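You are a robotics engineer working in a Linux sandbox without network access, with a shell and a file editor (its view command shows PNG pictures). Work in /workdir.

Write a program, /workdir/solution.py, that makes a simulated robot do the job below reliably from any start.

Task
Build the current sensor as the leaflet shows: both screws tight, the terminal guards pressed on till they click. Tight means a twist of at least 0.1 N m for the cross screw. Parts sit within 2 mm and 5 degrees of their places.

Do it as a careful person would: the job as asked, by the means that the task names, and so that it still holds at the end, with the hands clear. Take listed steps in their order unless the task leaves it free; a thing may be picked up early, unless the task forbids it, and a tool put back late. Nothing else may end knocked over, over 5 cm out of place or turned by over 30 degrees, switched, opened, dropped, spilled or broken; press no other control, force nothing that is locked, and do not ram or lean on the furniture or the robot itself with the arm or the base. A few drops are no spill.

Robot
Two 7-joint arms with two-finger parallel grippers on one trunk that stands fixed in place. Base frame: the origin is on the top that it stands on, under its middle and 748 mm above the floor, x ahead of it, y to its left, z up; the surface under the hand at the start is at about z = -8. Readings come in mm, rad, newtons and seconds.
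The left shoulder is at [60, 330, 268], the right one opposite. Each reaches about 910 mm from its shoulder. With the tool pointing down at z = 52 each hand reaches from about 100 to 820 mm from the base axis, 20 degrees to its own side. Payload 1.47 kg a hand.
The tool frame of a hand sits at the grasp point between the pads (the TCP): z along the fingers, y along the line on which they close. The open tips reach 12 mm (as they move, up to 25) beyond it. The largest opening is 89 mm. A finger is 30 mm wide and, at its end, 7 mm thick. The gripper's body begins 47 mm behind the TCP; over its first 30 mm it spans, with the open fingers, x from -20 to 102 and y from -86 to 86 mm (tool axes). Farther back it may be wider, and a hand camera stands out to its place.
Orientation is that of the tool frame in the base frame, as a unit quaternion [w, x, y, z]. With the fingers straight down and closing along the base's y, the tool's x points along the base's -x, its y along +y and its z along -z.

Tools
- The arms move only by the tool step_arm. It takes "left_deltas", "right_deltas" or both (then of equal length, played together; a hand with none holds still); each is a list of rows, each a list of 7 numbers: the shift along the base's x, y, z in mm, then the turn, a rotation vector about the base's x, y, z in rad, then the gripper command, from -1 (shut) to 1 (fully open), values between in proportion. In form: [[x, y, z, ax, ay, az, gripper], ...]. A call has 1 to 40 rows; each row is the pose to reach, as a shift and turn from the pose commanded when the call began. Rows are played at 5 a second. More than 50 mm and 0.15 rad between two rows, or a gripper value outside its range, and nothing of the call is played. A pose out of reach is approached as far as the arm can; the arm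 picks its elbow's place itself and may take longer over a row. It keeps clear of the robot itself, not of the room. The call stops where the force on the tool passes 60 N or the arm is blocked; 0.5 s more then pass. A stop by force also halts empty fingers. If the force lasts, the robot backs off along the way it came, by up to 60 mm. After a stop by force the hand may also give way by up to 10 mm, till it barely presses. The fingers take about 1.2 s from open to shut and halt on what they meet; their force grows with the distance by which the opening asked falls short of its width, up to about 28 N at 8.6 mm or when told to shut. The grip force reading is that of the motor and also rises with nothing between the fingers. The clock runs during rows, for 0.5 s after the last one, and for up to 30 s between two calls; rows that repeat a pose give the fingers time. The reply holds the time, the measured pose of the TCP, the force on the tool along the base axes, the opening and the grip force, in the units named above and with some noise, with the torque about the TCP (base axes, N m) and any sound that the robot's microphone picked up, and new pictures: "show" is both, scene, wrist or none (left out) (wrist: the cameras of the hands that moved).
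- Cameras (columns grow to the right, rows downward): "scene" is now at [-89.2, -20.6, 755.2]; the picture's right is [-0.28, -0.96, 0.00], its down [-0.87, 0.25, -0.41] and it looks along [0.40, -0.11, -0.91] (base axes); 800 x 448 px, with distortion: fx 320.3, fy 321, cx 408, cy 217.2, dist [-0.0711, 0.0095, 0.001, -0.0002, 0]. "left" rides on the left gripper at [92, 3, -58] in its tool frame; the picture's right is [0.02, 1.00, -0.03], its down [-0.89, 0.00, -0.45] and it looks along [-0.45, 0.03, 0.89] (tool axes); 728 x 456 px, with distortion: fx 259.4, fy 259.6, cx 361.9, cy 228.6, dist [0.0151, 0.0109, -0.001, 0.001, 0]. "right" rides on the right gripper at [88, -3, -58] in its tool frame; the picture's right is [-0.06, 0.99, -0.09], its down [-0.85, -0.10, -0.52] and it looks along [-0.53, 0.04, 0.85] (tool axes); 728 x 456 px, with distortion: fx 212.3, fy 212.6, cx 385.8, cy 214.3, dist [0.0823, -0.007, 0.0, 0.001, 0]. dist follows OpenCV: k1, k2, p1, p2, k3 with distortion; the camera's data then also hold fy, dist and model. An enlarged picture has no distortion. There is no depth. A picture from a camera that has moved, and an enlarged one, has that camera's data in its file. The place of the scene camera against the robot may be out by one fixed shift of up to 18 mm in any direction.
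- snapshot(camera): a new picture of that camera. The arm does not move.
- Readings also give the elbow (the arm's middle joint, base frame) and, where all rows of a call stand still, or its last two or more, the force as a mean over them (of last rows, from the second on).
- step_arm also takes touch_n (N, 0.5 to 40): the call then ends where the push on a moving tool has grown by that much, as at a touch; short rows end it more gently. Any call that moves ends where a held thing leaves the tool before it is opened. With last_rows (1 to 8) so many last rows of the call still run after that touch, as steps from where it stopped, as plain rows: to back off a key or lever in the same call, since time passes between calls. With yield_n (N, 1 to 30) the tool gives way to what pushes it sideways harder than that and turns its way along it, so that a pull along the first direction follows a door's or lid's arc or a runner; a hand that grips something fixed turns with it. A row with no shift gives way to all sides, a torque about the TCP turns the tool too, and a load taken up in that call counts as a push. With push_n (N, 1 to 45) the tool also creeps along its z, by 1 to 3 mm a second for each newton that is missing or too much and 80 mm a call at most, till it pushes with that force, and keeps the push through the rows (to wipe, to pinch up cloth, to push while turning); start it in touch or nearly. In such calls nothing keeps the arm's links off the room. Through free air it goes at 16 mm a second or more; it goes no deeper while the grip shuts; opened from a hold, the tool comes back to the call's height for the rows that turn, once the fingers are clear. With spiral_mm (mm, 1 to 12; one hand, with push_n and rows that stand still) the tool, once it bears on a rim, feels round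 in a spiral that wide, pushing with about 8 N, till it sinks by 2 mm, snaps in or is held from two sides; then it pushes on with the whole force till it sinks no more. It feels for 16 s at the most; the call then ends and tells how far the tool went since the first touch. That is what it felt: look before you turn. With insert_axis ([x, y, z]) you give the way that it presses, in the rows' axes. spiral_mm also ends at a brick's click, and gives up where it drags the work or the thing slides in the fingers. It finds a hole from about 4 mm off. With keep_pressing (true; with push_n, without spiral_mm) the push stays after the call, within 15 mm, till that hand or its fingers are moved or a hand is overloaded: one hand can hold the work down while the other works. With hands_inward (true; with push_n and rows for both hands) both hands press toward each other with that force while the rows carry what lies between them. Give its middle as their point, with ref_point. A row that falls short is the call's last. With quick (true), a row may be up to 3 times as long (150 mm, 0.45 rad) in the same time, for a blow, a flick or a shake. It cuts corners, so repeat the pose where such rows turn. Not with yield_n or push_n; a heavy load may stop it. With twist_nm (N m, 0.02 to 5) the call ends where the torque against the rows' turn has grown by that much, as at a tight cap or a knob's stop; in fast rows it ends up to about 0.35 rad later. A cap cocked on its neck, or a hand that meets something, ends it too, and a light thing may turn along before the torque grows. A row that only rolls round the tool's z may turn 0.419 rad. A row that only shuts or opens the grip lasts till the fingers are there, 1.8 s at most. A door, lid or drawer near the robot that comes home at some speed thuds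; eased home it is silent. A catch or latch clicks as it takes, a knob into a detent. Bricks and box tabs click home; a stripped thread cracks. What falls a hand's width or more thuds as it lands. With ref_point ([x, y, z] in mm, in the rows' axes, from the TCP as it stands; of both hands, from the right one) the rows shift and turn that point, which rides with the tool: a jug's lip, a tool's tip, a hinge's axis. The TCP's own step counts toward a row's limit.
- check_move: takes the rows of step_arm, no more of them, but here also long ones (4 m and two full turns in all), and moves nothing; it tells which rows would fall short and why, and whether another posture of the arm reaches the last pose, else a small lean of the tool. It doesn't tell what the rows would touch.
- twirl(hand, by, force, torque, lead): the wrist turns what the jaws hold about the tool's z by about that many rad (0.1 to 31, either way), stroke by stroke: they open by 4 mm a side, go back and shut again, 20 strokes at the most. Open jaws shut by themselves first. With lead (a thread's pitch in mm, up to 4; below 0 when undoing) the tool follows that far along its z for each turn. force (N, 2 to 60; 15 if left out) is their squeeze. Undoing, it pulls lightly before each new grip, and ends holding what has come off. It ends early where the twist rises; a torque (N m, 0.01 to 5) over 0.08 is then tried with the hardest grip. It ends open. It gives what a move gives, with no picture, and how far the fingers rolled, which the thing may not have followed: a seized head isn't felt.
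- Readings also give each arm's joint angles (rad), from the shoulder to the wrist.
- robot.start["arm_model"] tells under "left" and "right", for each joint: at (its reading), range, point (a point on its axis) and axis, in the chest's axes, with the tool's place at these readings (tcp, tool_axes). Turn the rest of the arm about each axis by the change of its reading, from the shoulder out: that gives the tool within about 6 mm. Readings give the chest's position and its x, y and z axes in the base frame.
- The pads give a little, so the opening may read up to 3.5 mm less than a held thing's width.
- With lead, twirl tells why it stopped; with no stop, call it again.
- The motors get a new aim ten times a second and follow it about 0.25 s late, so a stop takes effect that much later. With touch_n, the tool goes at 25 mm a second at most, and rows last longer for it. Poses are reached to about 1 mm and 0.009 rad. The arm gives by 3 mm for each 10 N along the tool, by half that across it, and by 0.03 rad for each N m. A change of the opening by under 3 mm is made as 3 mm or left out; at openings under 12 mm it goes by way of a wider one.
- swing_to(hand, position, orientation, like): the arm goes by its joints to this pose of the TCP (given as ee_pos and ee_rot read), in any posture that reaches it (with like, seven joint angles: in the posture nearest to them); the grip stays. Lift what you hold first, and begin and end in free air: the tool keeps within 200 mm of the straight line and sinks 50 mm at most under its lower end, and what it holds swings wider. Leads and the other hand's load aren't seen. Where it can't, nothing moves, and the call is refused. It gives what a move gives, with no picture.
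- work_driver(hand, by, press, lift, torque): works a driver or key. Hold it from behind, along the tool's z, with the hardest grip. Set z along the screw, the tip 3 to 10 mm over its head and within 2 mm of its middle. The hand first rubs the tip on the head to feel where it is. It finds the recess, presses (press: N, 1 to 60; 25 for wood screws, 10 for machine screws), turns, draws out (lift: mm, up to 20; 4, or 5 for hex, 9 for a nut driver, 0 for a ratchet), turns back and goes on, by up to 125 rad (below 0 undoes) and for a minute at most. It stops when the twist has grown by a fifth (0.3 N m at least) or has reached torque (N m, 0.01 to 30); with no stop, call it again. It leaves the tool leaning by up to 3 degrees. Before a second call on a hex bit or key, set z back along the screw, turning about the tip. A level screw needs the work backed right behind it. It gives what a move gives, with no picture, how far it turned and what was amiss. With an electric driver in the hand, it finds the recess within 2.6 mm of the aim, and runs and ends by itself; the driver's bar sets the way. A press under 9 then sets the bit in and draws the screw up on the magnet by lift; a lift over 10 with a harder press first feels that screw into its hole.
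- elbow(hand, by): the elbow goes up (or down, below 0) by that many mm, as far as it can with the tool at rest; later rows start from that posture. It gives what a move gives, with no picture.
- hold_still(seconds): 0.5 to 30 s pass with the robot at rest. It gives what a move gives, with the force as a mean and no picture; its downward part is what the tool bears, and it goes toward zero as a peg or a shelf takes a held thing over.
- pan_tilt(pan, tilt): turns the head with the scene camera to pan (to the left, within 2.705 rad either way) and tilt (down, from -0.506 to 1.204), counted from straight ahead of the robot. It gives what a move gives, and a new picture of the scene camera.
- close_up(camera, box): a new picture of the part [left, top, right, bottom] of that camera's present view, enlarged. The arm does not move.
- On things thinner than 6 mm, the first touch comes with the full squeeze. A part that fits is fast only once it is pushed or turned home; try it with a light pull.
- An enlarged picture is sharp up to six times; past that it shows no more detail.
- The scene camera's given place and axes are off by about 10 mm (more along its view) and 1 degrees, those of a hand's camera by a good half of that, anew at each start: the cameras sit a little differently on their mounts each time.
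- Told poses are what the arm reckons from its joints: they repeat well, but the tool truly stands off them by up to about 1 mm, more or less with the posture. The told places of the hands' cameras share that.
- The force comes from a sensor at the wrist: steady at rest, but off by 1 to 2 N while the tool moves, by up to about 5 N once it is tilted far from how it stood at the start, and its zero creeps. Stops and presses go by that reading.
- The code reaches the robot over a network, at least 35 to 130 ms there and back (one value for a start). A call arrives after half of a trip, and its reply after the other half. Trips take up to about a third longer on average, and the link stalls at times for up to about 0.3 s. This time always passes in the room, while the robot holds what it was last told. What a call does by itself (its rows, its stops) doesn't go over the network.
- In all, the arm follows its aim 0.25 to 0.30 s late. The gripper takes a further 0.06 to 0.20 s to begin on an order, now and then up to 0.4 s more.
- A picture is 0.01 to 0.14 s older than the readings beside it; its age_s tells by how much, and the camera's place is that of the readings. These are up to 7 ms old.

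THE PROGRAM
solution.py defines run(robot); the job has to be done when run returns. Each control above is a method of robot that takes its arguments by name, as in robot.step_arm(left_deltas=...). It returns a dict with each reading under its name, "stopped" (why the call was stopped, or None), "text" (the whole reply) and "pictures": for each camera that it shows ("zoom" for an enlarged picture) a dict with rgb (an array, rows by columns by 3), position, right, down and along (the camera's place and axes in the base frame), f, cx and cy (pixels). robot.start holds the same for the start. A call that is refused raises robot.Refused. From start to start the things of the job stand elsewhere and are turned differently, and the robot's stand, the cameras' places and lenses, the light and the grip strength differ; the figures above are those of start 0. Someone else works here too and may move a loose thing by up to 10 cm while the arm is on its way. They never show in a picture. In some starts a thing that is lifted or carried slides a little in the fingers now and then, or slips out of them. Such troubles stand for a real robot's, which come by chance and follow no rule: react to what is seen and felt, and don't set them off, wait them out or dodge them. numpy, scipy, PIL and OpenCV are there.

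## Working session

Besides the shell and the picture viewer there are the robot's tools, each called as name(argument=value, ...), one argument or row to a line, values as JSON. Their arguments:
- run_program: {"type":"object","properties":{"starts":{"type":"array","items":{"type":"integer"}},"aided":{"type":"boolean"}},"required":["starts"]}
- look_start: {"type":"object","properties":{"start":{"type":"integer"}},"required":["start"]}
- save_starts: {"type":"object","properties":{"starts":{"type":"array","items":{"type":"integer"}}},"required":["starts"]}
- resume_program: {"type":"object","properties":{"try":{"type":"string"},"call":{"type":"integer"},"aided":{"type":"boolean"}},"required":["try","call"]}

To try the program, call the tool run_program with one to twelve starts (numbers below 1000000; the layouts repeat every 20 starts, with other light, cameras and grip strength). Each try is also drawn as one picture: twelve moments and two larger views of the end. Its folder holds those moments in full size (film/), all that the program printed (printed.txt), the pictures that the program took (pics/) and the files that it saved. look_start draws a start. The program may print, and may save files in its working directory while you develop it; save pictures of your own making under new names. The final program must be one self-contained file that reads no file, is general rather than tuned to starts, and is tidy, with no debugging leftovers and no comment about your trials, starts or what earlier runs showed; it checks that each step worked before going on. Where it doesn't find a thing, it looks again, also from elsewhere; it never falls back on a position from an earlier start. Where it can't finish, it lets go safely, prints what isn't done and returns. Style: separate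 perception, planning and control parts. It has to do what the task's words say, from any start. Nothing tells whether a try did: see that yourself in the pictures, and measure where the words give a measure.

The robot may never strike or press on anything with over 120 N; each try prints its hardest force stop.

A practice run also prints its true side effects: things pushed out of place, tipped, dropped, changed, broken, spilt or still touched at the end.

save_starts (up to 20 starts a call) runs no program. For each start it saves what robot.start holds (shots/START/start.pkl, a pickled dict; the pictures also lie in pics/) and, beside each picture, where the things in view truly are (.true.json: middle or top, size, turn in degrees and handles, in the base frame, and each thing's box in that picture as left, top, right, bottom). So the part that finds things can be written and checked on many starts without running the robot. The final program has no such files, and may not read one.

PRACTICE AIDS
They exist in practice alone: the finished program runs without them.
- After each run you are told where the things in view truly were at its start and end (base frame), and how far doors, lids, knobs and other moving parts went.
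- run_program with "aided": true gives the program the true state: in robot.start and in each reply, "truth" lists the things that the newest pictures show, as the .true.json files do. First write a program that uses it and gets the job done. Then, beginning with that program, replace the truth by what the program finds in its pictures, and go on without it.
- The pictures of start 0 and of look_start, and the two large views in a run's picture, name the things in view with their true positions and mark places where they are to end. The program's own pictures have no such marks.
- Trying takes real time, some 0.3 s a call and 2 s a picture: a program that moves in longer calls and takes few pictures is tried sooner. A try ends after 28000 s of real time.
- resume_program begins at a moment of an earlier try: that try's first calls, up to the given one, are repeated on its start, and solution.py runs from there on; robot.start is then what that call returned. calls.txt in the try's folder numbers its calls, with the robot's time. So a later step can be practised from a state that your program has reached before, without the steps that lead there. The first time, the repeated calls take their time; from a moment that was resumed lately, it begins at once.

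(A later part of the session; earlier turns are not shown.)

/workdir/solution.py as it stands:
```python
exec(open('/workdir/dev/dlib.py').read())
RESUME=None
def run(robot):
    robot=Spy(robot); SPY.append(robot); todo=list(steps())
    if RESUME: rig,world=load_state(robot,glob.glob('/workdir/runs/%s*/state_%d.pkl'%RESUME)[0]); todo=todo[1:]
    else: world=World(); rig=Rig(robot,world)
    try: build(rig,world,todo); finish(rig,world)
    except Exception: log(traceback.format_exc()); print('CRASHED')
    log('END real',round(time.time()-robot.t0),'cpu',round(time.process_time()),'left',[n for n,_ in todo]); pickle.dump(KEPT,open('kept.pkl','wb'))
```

View /workdir/pics/m.png

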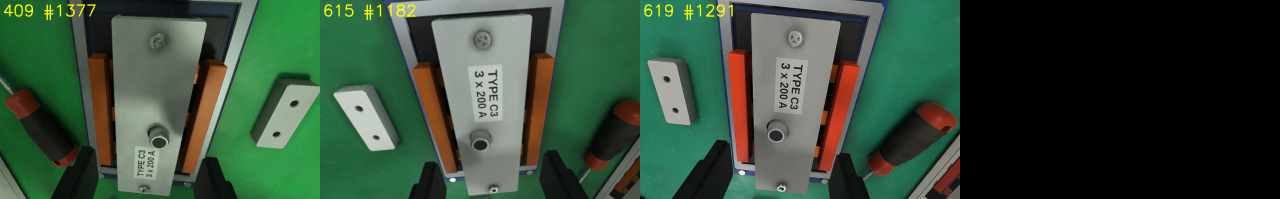

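```bash
cd /workdir && python3 dev/build.py install && cp solution.py dev/final_067.py && sed -n 1,670p solution.py
```

```text
undefined [] unused [] []
3290 lines; long: 0
"""Builds the current sensor: cores, bars, sensing blocks, board, hood, screws, terminal guards."""
import contextlib
import copy
import functools
import itertools
import operator

import cv2
import numpy as np
from scipy import ndimage
from scipy.optimize import least_squares
from scipy.spatial import ConvexHull
from scipy.spatial.distance import cdist
from scipy.spatial.transform import Rotation


# ----------------------------------------------------------------------------------------------
# Geometry (poses are 4 x 4 matrices, lengths in mm)
# ----------------------------------------------------------------------------------------------

EX, EY, EZ = np.eye(3)
AXES = (EX, EY, EZ, -EX, -EY, -EZ)
QUARTER = np.pi / 2
first = operator.itemgetter(0)


def best_of(scored, count):
    return sorted(scored, key=first, reverse=True)[:count]


def unit(v):
    v = np.asarray(v, float)
    return v / (np.linalg.norm(v, axis=-1, keepdims=True) + 1e-12)


def norm(v):
    return float(np.linalg.norm(v))


def wrap(angle, period=2 * np.pi):
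    return (angle + period / 2) % period - period / 2


def rot(vector):
    return cv2.Rodrigues(np.asarray(vector, float))[0]


def rotvec(matrix):
    return Rotation.from_matrix(matrix[:3, :3]).as_rotvec()


def pose(position=(0, 0, 0), rotation=None):
    T = np.eye(4)
    T[:3, 3] = position
    if rotation is not None:
        T[:3, :3] = rotation
    return T


def turn(vector):
    return pose(rotation=rot(vector))


def inverse(T):
    return pose(-T[:3, :3].T @ T[:3, 3], T[:3, :3].T)


def apply(T, points):
    return np.asarray(points, float) @ T[:3, :3].T + T[:3, 3]


def shifted(T, shift):
    return pose(T[:3, 3] + shift, T[:3, :3])


def swung(T, point, spin):
    """Pose T turned by a rotation vector about a point."""
    return pose(point) @ turn(spin) @ shifted(T, -point)


def heading(T):
    return float(np.arctan2(T[1, 0], T[0, 0]))


def tilt(T):
    return float(np.arccos(np.clip(T[2, 2], -1, 1)))


def difference(A, B):
    """The shift and the rotation vector that lead from pose A to pose B."""
    return B[:3, 3] - A[:3, 3], rotvec(B[:3, :3] @ A[:3, :3].T)


def tool_down(position, yaw, pitch=0.0):
    """A tool pose with the fingers down and its x along yaw; pitch leans the hand away from its camera."""
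    return pose(position, rot(EZ * yaw) @ rot(EY * -pitch) @ np.diag([1.0, -1.0, -1.0]))


# ----------------------------------------------------------------------------------------------
# Models of the things
# ----------------------------------------------------------------------------------------------

class Shape:
    """A rigid thing as convex solids, with samples of the edges that a camera can see on it."""

    def __init__(self, spacing=2.0, fringe=-0.06, roughness=0.25):
        self.spacing, self.fringe, self.roughness = spacing, fringe, roughness
        self.points, self.tangents = np.zeros((0, 3)), np.zeros((0, 3))
        self.rounds = np.zeros((0, 4))
        self.solids, self.corners = [], []

    def _fractions(self, length, least=1):
        n = max(least, int(length / self.spacing + 0.371))
        return (np.arange(n) + 0.5) / n

    def _add(self, points, tangents):
        self.points = np.vstack([self.points, points])
        self.tangents = np.vstack([self.tangents, np.broadcast_to(tangents, points.shape)])

    def line(self, a, b):
        a, b = np.array(a, float), np.array(b, float)
        self._add(a + self._fractions(norm(b - a))[:, None] * (b - a), unit(b - a))

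    def loop(self, corners):
        for a, b in zip(corners, np.roll(corners, 1, 0)):
            self.line(a, b)

    def circle(self, x, y, z, radius):
        angles = 2 * np.pi * self._fractions(2 * np.pi * radius, 12)
        ring = np.stack([np.cos(angles), np.sin(angles), 0 * angles], 1)
        self._add((x, y, z) + radius * ring, np.cross(EZ, ring))

    def solid(self, corners):
        corners = np.array(corners, float)
        self.solids.append(np.unique(ConvexHull(corners).equations.round(6), axis=0))
        self.corners.append(corners)

    def prism(self, outline, low, high, edges="tbs"):
        """An upright solid; edges names those that show: t(op), b(ottom), s(ides)."""
        bottom, top = lifted(outline, low), lifted(outline, high)
        self.solid([*bottom, *top])
        if "t" in edges:
            self.loop(top)
        if "b" in edges:
            self.loop(bottom)
        if "s" in edges:
            for a, b in zip(bottom, top):
                self.line(a, b)

    def cylinder(self, x, y, low, high, radius, top_radius=None, edges="ts"):
        top_radius = radius if top_radius is None else top_radius
        self.solid([*lifted(disc(x, y, radius), low), *lifted(disc(x, y, top_radius), high)])
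        if "t" in edges:
            self.circle(x, y, high, top_radius)
        if "b" in edges:
            self.circle(x, y, low, radius)
        if "s" in edges:
            a, b = np.array([x, y, low, radius]), np.array([x, y, high, top_radius])
            self.rounds = np.vstack([self.rounds, a + self._fractions(high - low, 2)[:, None] * (b - a)])

    def scaled(self, scale):
        shape = Shape(self.spacing, self.fringe, self.roughness)
        shape.points, shape.tangents, shape.rounds = self.points * scale, self.tangents, self.rounds * scale
        shape.solids = [planes * (1, 1, 1, scale) for planes in self.solids]
        shape.corners = [corners * scale for corners in self.corners]
        return shape

    def joined(self, other, T):
        """This shape together with another one, which has the pose T in it."""
        shape = self.scaled(1.0)
        shape._add(apply(T, other.points), other.tangents @ T[:3, :3].T)
        for corners in other.corners:
            shape.solid(apply(T, corners))
        return shape

    def bounds(self):
        corners = np.vstack(self.corners)
        return np.array([corners.min(0), corners.max(0)])

    @property
    def box(self):
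        return np.array(box_corners(*self.bounds.T))

    def edges(self, eye):
        """Edge samples and their tangents, with the outlines of round parts as seen from eye."""
        centres, radii = self.rounds[:, :3], self.rounds[:, 3:]
        side = radii * unit(np.cross(EZ, eye - centres))
        return (np.vstack([self.points, centres + side, centres - side]),
                np.vstack([self.tangents, np.tile(EZ, (2 * len(centres), 1))]))

    def hides(self, points, eye, grown):
        """Which points lie behind the solids, grown by so many mm, as seen from eye."""
        hidden = np.zeros(len(points), bool)
        for planes in self.solids:
            far = planes[:, :3] @ eye + planes[:, 3] - grown
            if far.max() < 0:
                continue
            near = points @ planes[:, :3].T + planes[:, 3] - grown
            crossing = near / np.where(np.abs(near - far) < 1e-9, 1e-9, near - far)
            enters = np.where(near > 0, np.where(far > 0, 2, crossing), 0).max(1)
            leaves = np.where((far > 0) & (near <= 0), crossing, 1).min(1)
            hidden |= enters < leaves
        return hidden

    def distance(self, points):
        """About how far points lie outside the solids (below 0: inside)."""
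        return np.min([(points @ planes[:, :3].T + planes[:, 3]).max(-1) for planes in self.solids], 0)


def lifted(outline, z):
    return np.array([(x, y, z) for x, y in outline], float)


def disc(x, y, radius):
    return [(x + radius * np.cos(a), y + radius * np.sin(a)) for a in np.arange(12) * np.pi / 6]


def rectangle(half_x, half_y, x=0.0, y=0.0, chamfer=0.0):
    corners = []
    for k, (sx, sy) in enumerate(((1, 1), (-1, 1), (-1, -1), (1, -1))):
        pair = [(x + sx * half_x, y + sy * (half_y - chamfer)), (x + sx * (half_x - chamfer), y + sy * half_y)]
        corners += pair[::-1 if k % 2 else 1] if chamfer else pair[:1]
    return corners


SIGNS = (-1, 1)

# Sizes at scale 1. The base's x runs along it, its y toward the two pins, its z up from its underside.
PITCH, STUD_Y, PIN, SCREW_X = 42.52, 41.6, (21.26, 14.18), 70.4
FLOOR_Z, PEDESTAL_Z, STUD_Z, LEDGE_Z, TOWER_Z = 3.8, 10.45, 23.16, 28.3, 32.43
BAR_THICKNESS, GUARD_HEIGHT, HOOD_HEIGHT, HOOD_WALL, HOOD_PAD = 3.75, 13.23, 21.6, 2.84, 5.65
CONNECTOR_Y, CONNECTOR_RADIUS = -7.55, 7.0
HEAD_RADIUS, HEAD_HEIGHT, SHANK, SHAFT = 5.15, 3.8, 11.33, 92.0
PLATE_THICKNESS = 10.0
FULL_GAP = 88.8


def base_shape():
    s = Shape(2.5)
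    s.prism(rectangle(81.2, 49.08), 0, FLOOR_Z, "t")
    for x in (-PITCH, 0, PITCH):
        s.loop(lifted(rectangle(17.05, 10.73, x), 7.93))
        s.loop(lifted(rectangle(15.3, 8.75, x), 7.93))
        for k in SIGNS:
            s.prism(rectangle(8.34, 7.89, x, k * 40.21), FLOOR_Z, PEDESTAL_Z, "ts")
            s.cylinder(x, k * STUD_Y, PEDESTAL_Z + 4, STUD_Z - 1, 2.82, edges="s")
            s.circle(x, k * STUD_Y, STUD_Z, 1.89)
    for k in SIGNS:
        s.cylinder(k * PIN[0], PIN[1], FLOOR_Z, LEDGE_Z, 3.73)
        s.cylinder(k * PIN[0], PIN[1], LEDGE_Z, 33.0, 1.86, edges="s")
        s.prism(rectangle(7.12, 23.26, k * SCREW_X, 0, 1.9), FLOOR_Z, TOWER_Z, "ts")
        s.prism(rectangle(1.79, 20.69, k * 61.48), FLOOR_Z, LEDGE_Z, "ts")
        s.circle(k * SCREW_X, 0, TOWER_Z - 0.6, 2.9)
    return s


def fixture_shape():
    """The blue plate with its frame; the origin lies on the plate, under the base."""
    s = Shape(4.0)
    x, y = 87.55, 53.45
    s.prism(rectangle(x + 24.5, y + 12.5), -PLATE_THICKNESS, 0, "t")
    s.loop(lifted(rectangle(x, y), 4.55))
    s.loop(lifted(rectangle(x + 8.82, y + 8.82, chamfer=3.08), 4.55))
    for k in SIGNS:
        s.prism(rectangle(4.4, y + 5.7, k * (x + 4.41)), 0, 4.55, "")
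        s.prism(rectangle(x + 5.7, 4.4, 0, k * (y + 4.41)), 0, 4.55, "")
        for j in SIGNS:
            s.cylinder(k * (x + 16.79), j * (y + 0.67), 0, 2.62, 4.38, edges="t")
    return s


def core_shape():
    s = Shape(1.0)
    x, y, gap, floor, top = 14.12, 7.52, 8.52, 5.62, 22.65
    outline = [(-x, 0), (x, 0), (x, top), (gap, top), (gap, floor), (-gap, floor), (-gap, top), (-x, top)]
    for k in SIGNS:
        s.loop([(a, k * y, b) for a, b in outline])
        s.prism(rectangle((x - gap) / 2, y, k * (x + gap) / 2), 0, top, "")
    for a, b in outline:
        s.line((a, -y, b), (a, y, b))
    s.prism(rectangle(x, y), 0, floor, "")
    return s


def bar_shape():
    s = Shape(1.5)
    s.prism(rectangle(50.17, 7.64, chamfer=1.9), 0, BAR_THICKNESS, "tb")
    for k in SIGNS:
        for z in (0, BAR_THICKNESS):
            s.circle(k * STUD_Y, 0, z, 3.1)
    return s


def block_shape():
    s = Shape(1.0)
    for k in SIGNS:
        s.prism(rectangle(12.15, 1.2, 0, k * 9.04), 0.2, 13.35)
    s.prism(rectangle(8.12, 7.84), 0, 13.6, "tb")
    for x in (-4.26, 0, 4.26):
        s.loop(lifted(rectangle(1.19, 3.8, x), 13.6))
    return s


def board_shape():
    s = Shape(2.0)
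    s.prism(rectangle(62.45, 20.79, chamfer=1.9), 0, 1.9, "t")
    for k in SIGNS:
        s.circle(k * PIN[0], PIN[1], 1.9, 2.24)
        s.prism(rectangle(3.88, 2.88, k * 42.45, -1.89), 1.9, 2.88, "t")
    s.cylinder(0, CONNECTOR_Y, 1.9, 17.8, CONNECTOR_RADIUS, edges="s")
    for radius in (4.75, 6.15):
        s.circle(0, CONNECTOR_Y, 19.1, radius)
    return s


def hood_shape():
    s = Shape(2.5)
    x, y = 80.83, 26.5
    s.prism(rectangle(x, y), HOOD_HEIGHT - HOOD_WALL, HOOD_HEIGHT, "t")
    s.circle(0, CONNECTOR_Y, HOOD_HEIGHT, 8.34)
    for k in SIGNS:
        s.circle(k * SCREW_X, 0, HOOD_HEIGHT, 3.27)
        s.prism(rectangle(x, HOOD_WALL / 2, 0, k * (y - HOOD_WALL / 2)), 0, HOOD_HEIGHT, "")
        s.prism(rectangle(8.7, y, k * (x - 8.7)), HOOD_HEIGHT - HOOD_PAD, HOOD_HEIGHT, "")
        s.line((-x, k * y, 0), (x, k * y, 0))
        for j in SIGNS:
            s.line((j * x, k * y, 0), (j * x, k * y, HOOD_HEIGHT))
    return s


def guard_shape():
    s = Shape(1.5)
    top = lifted(rectangle(54.3, 6.4), GUARD_HEIGHT - 0.2)
    s.solid([*lifted(rectangle(54.8, 6.6), 9.45), *top])
    s.loop(top)
    s.prism(rectangle(54.8, 6.55, chamfer=1.85), 0, 9.45, "bs")
    for x in (-PITCH, 0, PITCH):
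        s.circle(x, 0, 0, 3.25)
    return s


def screw_shape():
    """The origin lies under the head, z points from the tip to the head."""
    s = Shape(0.6)
    s.cylinder(0, 0, 0, HEAD_HEIGHT - 1, HEAD_RADIUS, edges="sb")
    s.cylinder(0, 0, HEAD_HEIGHT - 1, HEAD_HEIGHT, HEAD_RADIUS, 4.07, edges="t")
    s.cylinder(0, 0, 1 - SHANK, 0, 2.79, edges="s")
    s.cylinder(0, 0, -SHANK, 1 - SHANK, 1.94, 2.79, edges="b")
    return s


def driver_shape():
    """The origin lies at the handle's front end, z points from the tip to the handle, which is flatter along x."""
    s = Shape(2.0, roughness=1.0)
    profile = [(2, 11.0), (7, 12.2), (17, 11.2), (24, 11.6), (44, 14.8), (64, 15.4), (88, 15.5), (97, 12.5), (102, 5.0)]
    for (low, radius), (high, top_radius) in zip(profile, profile[1:]):
        s.cylinder(0, 0, low, high, radius, top_radius, "st" if high == 24 else "s")
    s.circle(0, 0, 85.5, 15.6)
    s.cylinder(0, 0, -SHAFT, 2, 2.95, edges="s")
    s.corners = [corners * (0.92, 1, 1) for corners in s.corners]
    return s


def tip_shape():
    """The screwdriver's shaft; the origin lies at its point."""
    s = Shape(0.6)
    s.cylinder(0, 0, 0, 1.6, 0.7, 2.3, edges="sb")
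    s.cylinder(0, 0, 1.6, 3.6, 2.3, 2.83, edges="s")
    s.cylinder(0, 0, 3.6, 14.5, 2.83, edges="st")
    s.spacing = 1.5
    s.cylinder(0, 0, 14.5, SHAFT - 25, 2.95, edges="s")
    return s


def rack_shape(half_span, half_length, height):
    s = Shape(2.5)
    for k in SIGNS:
        s.prism(rectangle(4.0, half_length, k * half_span), 0, height)
    s.prism(rectangle(half_span - 4.0, 4.0), 0, 4.0, "tb")
    return s


def holder_shape():
    s = Shape(1.5)
    s.prism(rectangle(34.1, 13.3, chamfer=1.9), 0, 13.25, "tb")
    for k in SIGNS:
        s.circle(k * 17.0, 0, 12.5, 3.2)
    return s


def tip_reach(gap):
    """How far the fingertips reach beyond the TCP at this opening."""
    return np.sqrt(55.0 ** 2 - (gap / 2 - 9.0) ** 2) - 30.0


def fingers_shape():
    """The pads and plates of the fully open fingers, in the tool frame."""
    s = Shape(1.0)
    pad, plate = (44.7, 14.8, 10.45, 2.9), (51.72, 16.07, 11.86, 4.2)
    for k, (face, half, end, radius) in itertools.product(SIGNS, (pad, plate)):
        arc = [(half - radius * (1 - np.cos(a)), end - radius * (1 - np.sin(a))) for a in np.linspace(0, np.pi / 2, 4)]
        outline = [(half, -18), *arc, *[(-x, z) for x, z in arc[::-1]], (-half, -18)]
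        front, back = ([(x, k * y, z) for x, z in outline] for y in (face, 46.4))
        s.solid(front + back)
        for a, b in [*zip(front, front[1:]), (front[3], back[3])]:
            s.line(a, b)
    return s


def box_corners(x, y, z):
    return list(itertools.product(x, y, z))


def hand_boxes(gap):
    """The gripper as boxes in the tool frame: finger plates, their backs, links, body and camera."""
    tip, boxes = tip_reach(gap), []
    for x, y, z in (((-16, 16), (0, 7), (tip - 40, tip)), ((-8, 8), (7, 13.5), (tip - 40, tip - 8)),
                    ((-15, 15), (1, 34), (-50, tip - 41))):
        boxes += [(x, sorted(k * (gap / 2 + v) for v in y), z) for k in SIGNS]
    width = 62 + 0.27 * gap
    return boxes + [((-22, 22), (-54, 54), (-80, -47)), ((-10, 10), (-width, width), (-90, -40)),
                    ((-40, 40), (-50, 50), (-165, -80)), ((66, 104), (-20, 20), (-96, -56))]


@functools.lru_cache(None)
def hand_shape(gap):
    s = Shape(fringe=0.7)
    for box in hand_boxes(gap):
        s.solid(box_corners(*box))
    return s


NONE = (0, 0)
HALF_TURN = turn(np.pi * EZ)


class Kind:
    """A kind of thing: its model, how it looks from above and how it may lie.

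    A pattern lists frames round one middle: colour, weight, outer half sizes and inner half sizes.
    A rest is a height and a turn; odd rests are those of a thing that has tumbled.
    """

    def __init__(self, name, count, shape, pattern, rests=((0, 0 * EZ),), odd_rests=(), same=(HALF_TURN,), sized=True):
        self.name, self.count, self.shape, self.pattern, self.sized = name, count, shape, pattern, sized
        self.rests, self.odd_rests = rests, odd_rests
        self.colour = pattern[0][0]
        self.symmetries = [np.eye(4), *same]
        self.rest = turn(rests[0][1])
        self.small = np.ptp(shape.bounds, axis=0).max() < 40
        self.round = len(shape.rounds) > 0 and not shape.rounds[:, :2].any()


def rack_kind(name, half_span, half_length, height):
    rails = (half_span + 4, half_length), (half_span - 4, 99)
    pattern = (("light", 1.2, *rails), ("light", -0.6, (half_span - 8, half_length), (99, 8)),
               ("light", -0.6, (half_span + 18, half_length + 14), (half_span + 10, half_length + 6)))
    return Kind(name, 1, rack_shape(half_span, half_length, height), pattern, sized=False)


SCREW_LEAN = 1.32
ON_OTHER_FACES = [(0, k * QUARTER * EX) for k in (1, 2)] + [(0, QUARTER * EY)]
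CORE = Kind("core", 3, core_shape(),
            (("other", 1, (11, 8), NONE), ("other", -0.7, (31, 28), (23, 20)), ("blue", -1, (11, 8), NONE),
             ("warm", -1, (11, 8), NONE), ("light", -0.35, (11, 8), NONE)), odd_rests=ON_OTHER_FACES)
BAR = Kind("bar", 3, bar_shape(), (("warm", 1, (47, 5), NONE), ("warm", -0.6, (60, 15), (53, 10))),
           [(0, 0 * EY), (12, 0 * EY), (0, 0.13 * EY), (0, -0.13 * EY), (0, 0.21 * EY), (0, -0.21 * EY)],
           [(0, k * angle * EX) for k in SIGNS for angle in (0.6, 0.95)] + [(0, QUARTER * EX)],
           (HALF_TURN, turn(np.pi * EX), turn(np.pi * EY)))
BLOCK = Kind("sensing block", 3, block_shape(), (("blue", 1.1, (11, 9), NONE), ("blue", -1, (27, 25), (20, 18))),
             odd_rests=ON_OTHER_FACES)
BOARD = Kind("board", 1, board_shape(),
             (("laminate", 0.6, (60, 19), NONE), ("laminate", -0.5, (71, 29), (65, 23)),
              ("rim", 0.7, (64, 22.5), (61, 19.5)), *[(c, -0.3, (60, 19), NONE) for c in ("grey", "blue", "warm")]),
             [(0, 0 * EY), (4, 0 * EY), (10, 0 * EY)] + [(0, k * v) for k in SIGNS for v in (0.1 * EY, 0.17 * EX)],
             same=())
HOOD = Kind("hood", 1, hood_shape(), (("light", 1, (78, 24), NONE), ("light", -0.9, (100, 46), (92, 38))), same=())
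SCREW = Kind("screw", 2, screw_shape(),
             (("other", 1.1, (4, 4), NONE), ("other", -0.8, (16, 16), (11, 11)), ("blue", -1, (4, 4), NONE),
              ("warm", -1, (4, 4), NONE)), [(0, SCREW_LEAN * EY)], [(0, np.pi * EY)], same=())
GUARD = Kind("terminal guard", 2, guard_shape(), (("warm", 1, (52, 6), NONE), ("warm", -0.6, (66, 19), (59, 13))),
             odd_rests=[(0, k * 0.11 * EY) for k in SIGNS] + [(10, 0 * EY)] + ON_OTHER_FACES[:2])
DRIVER = Kind("screwdriver", 1, driver_shape().scaled(0.99),
              (("dark", 0.35, (28, 11), NONE), ("warm", 0.8, (50, 8), (34, 99)), ("warm", -1, (25, 11), NONE)),
              [(0, QUARTER * EY)], same=())
HOLDER = Kind("screw holder", 1, holder_shape(), (("light", 1, (32, 12), NONE), ("light", -1.5, (47, 27), (40, 20))),
              sized=False)
KINDS = (rack_kind("bar rack", 28.1, 62.2, 12.0), rack_kind("board rack", 45.1, 20.0, 10.0), HOLDER, DRIVER,
         HOOD, BOARD, GUARD, BAR, BLOCK, CORE, SCREW)
FIXTURE_PATTERN = (("dark", 0.3, (78, 46), NONE), ("blue", -0.4, (78, 46), NONE), ("light", 0.25, (96, 62), (88, 54)),
                   ("dark", -0.2, (96, 62), (88, 54)), ("blue", 0.45, (111, 60), (98, 60)),
                   ("blue", -0.3, (125, 80), (114, 72)))


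# ----------------------------------------------------------------------------------------------
# What is known about the table
# ----------------------------------------------------------------------------------------------

# Grades of trust in a thing that was seen, by the share of its edges that the pictures confirm.
PLAIN, CERTAIN, SURE, LIKELY, ODD_REST_DOUBT = 0.75, 0.68, 0.55, 0.33, 0.12
CEILING = 880.0


class Thing:
    """A thing on the table: its kind, its model and the pose in which it was last seen."""

    def __init__(self, kind, shape, T, trust=1.0):
        self.kind, self.shape, self.pose, self.trust = kind, shape, T, trust
        self.seat = None
        self.measured = self.secured = self.tight = False

    @property
    def centre(self):
        return apply(self.pose, np.mean(self.shape.bounds, 0))

    @property
    def radius(self):
        return norm(np.diff(self.shape.bounds, axis=0)) / 2

    @property
    def screen(self):
        return self.shape, self.pose


def box_distance(points, low, high):
    outside = np.maximum(np.subtract(low, points), points - high)
    return np.linalg.norm(np.maximum(outside, 0), axis=-1) + np.minimum(outside.max(-1), 0)


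def post_distance(points, x, y, radius, top):
    return np.maximum(np.hypot(points[..., 0] - x, points[..., 1] - y) - radius, points[..., 2] - top)


def mast_distance(points):
    """How far points are from the mast that bears the scene camera, with its foot and bracket."""
    lean = -0.14 * np.maximum(points[..., 2] - 100, 0)
    return np.min([post_distance(points, 0, 0, 50, 38), post_distance(points, 0, 0, 37, 100),
                   box_distance(points, (-105, -21, 80), (75, 21, 107)), post_distance(points, lean, 0, 28, 900),
                   np.linalg.norm(points - (-110, 0, 760), axis=-1) - 90], 0)


def column_distance(points, sides=SIGNS):
    """How far points are from the columns on which the arms stand."""
    return np.min([[post_distance(points, 60, 330 * k, 52, 330), post_distance(points, 60, 330 * k, 64, 25),
                    post_distance(points, -5, 330 * k, 45, 70),
                    box_distance(points, (-30, 330 * k - 66, -20), (137, 330 * k + 66, 0))] for k in sides], (0, 1))


class Backdrop:
    """The leaflet, the bins and the shelves behind the fixture, as a field of distances in the fixture's frame."""

    STEP, NEAREST, SHELVES = 10.0, 130.0, 430.0
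    X, Y, Z = np.arange(-750, 751, STEP), np.arange(-100, 451, STEP), np.arange(-10, 401, STEP)

    def __init__(self, front=165.0, bins=False):
        """For each x, front tells at which y the table ends being free, and bins whether a bin stands there."""
        depth = self.Y - np.broadcast_to(front, self.X.shape)[:, None]
        walls = np.minimum(42 + ndimage.maximum_filter1d(depth, 7, axis=0), 76)
        heights = np.where(np.reshape(bins, (-1, 1)), walls, np.minimum(1.5 * depth, 290))
        heights = np.where(self.Y >= self.SHELVES, 1e3, np.where(depth < 0, -99, heights))
        self.field = ndimage.distance_transform_edt(self.Z > heights[..., None], self.STEP) - 3

    def distance(self, points):
        cells = (np.reshape(points, (-1, 3)) - (self.X[0], self.Y[0], self.Z[0])) / self.STEP
        return ndimage.map_coordinates(self.field, cells.T, order=1, mode="nearest").reshape(np.shape(points)[:-1])


class World:
    """What is known about the table and the things on it."""

    def __init__(self):
        self.table = -5.0
        self.scale = 1.0
        self.fixture, self.base = Thing(None, fixture_shape(), np.eye(4)), Thing(None, base_shape(), np.eye(4))
        self.things = [self.fixture, self.base]
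        self.backdrop = Backdrop()
        self.base_home, self.homes = None, {}
        self.surveyed = False
        self.empty_spots, self.strays = [], []

    def resize(self, scale):
        self.base.shape = self.base.shape.scaled(scale / self.scale)
        self.scale = scale

    def shape(self, kind):
        return kind.shape.scaled(self.scale if kind.sized else 1.0)

    def loose(self, kind):
        return [thing for thing in self.things if thing.kind is kind and thing.seat is None]

    def fitted(self, kind=None):
        return [thing for thing in self.things if thing.seat is not None and kind in (None, thing.kind)]

    def fitted_at(self, kind, seat):
        return next((t for t in self.fitted(kind) if norm(t.seat[:2, 3] - seat[:2, 3]) < 5), None)

    def forget(self, thing):
        """Gives a thing up for lost; if that was close to the sensor, it may lie on it."""
        self.things = [t for t in self.things if t is not thing]
        self.surveyed = False
        if self.on_fixture(thing.centre, 30):
            self.strays.append(thing)

    def is_ruled_out(self, thing):
        misses = sum(thing.kind is kind and norm((thing.centre - spot)[:2]) < 12 for kind, spot in self.empty_spots)
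        return misses >= (3 if thing.trust > CERTAIN else 1)

    def take_note(self, found):
        """Adds things that were found; of each kind the likeliest stay."""
        found = [thing for thing in found if not self.is_ruled_out(thing)]
        for kind in KINDS:
            new = [thing for thing in found if thing.kind is kind]
            known = [old for old in self.loose(kind) if all(norm(old.centre - t.centre) > 14 for t in new)]
            ranked = sorted(known + new, key=lambda t: -t.trust)
            self.things = [t for t in self.things if t not in self.loose(kind)]
            self.things += ranked[:kind.count - len(self.fitted(kind))]

    def on_fixture(self, point, margin=0.0):
        return (np.abs(apply(inverse(self.fixture.pose), point)) < self.fixture.shape.bounds[1] + margin)[:2].all()

    def near(self, point, reach, skip=()):
        return [t for t in self.things if t not in skip and norm(t.centre - point) < reach + t.radius]

    def move_base(self, T):
        self.base.pose = T
        for thing in self.fitted():
            thing.pose = T @ thing.seat

    def backdrop_distance(self, points):
        return self.backdrop.distance(apply(inverse(self.fixture.pose), points))

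    def wall_distance(self, points):
        """How far points are from the mast, the arms' columns and the backdrop."""
        return np.min([mast_distance(points), column_distance(points), self.backdrop_distance(points)], 0)

    def is_open(self, point):
        """Whether a part could lie at this point of the table."""
        point = np.append(point[:2], self.table)
        free = min(self.wall_distance(point), point[0] + 40)
        return free > 3 and abs(apply(inverse(self.fixture.pose), point)[0]) < 620

    def room_distance(self, points):
        """How far points are from the table top and from all that is tall, but for the arms."""
        z = points[..., 2]
        return np.min([z - self.table, CEILING - z, mast_distance(points), self.backdrop_distance(points)], 0)

    def work_distance(self, points):
        """How far points are from the space that the parts on the table and the finished sensor may take up."""
        low, high = self.fixture.shape.bounds
        sensor = box_distance(apply(inverse(self.fixture.pose), points), low, (*high[:2], 65))
        return np.minimum(sensor, points[..., 2] - self.table - 35)

    def distance(self, points, skip=()):
        """How far points are from the room, the arms' columns and the boxes round the things."""
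        found = np.minimum(self.room_distance(points), column_distance(points))
        low = points[..., 2] < self.table + 130
        for thing in self.things:
            if thing not in skip and low.any():
                local = apply(inverse(thing.pose), points[low])
                found[low] = np.minimum(found[low], box_distance(local, *thing.shape.bounds))
        return found


# ----------------------------------------------------------------------------------------------
# Perception: pictures and the fit of edge models to them
# ----------------------------------------------------------------------------------------------

class Picture:
    """A picture with its lens and the pose of its camera."""
```

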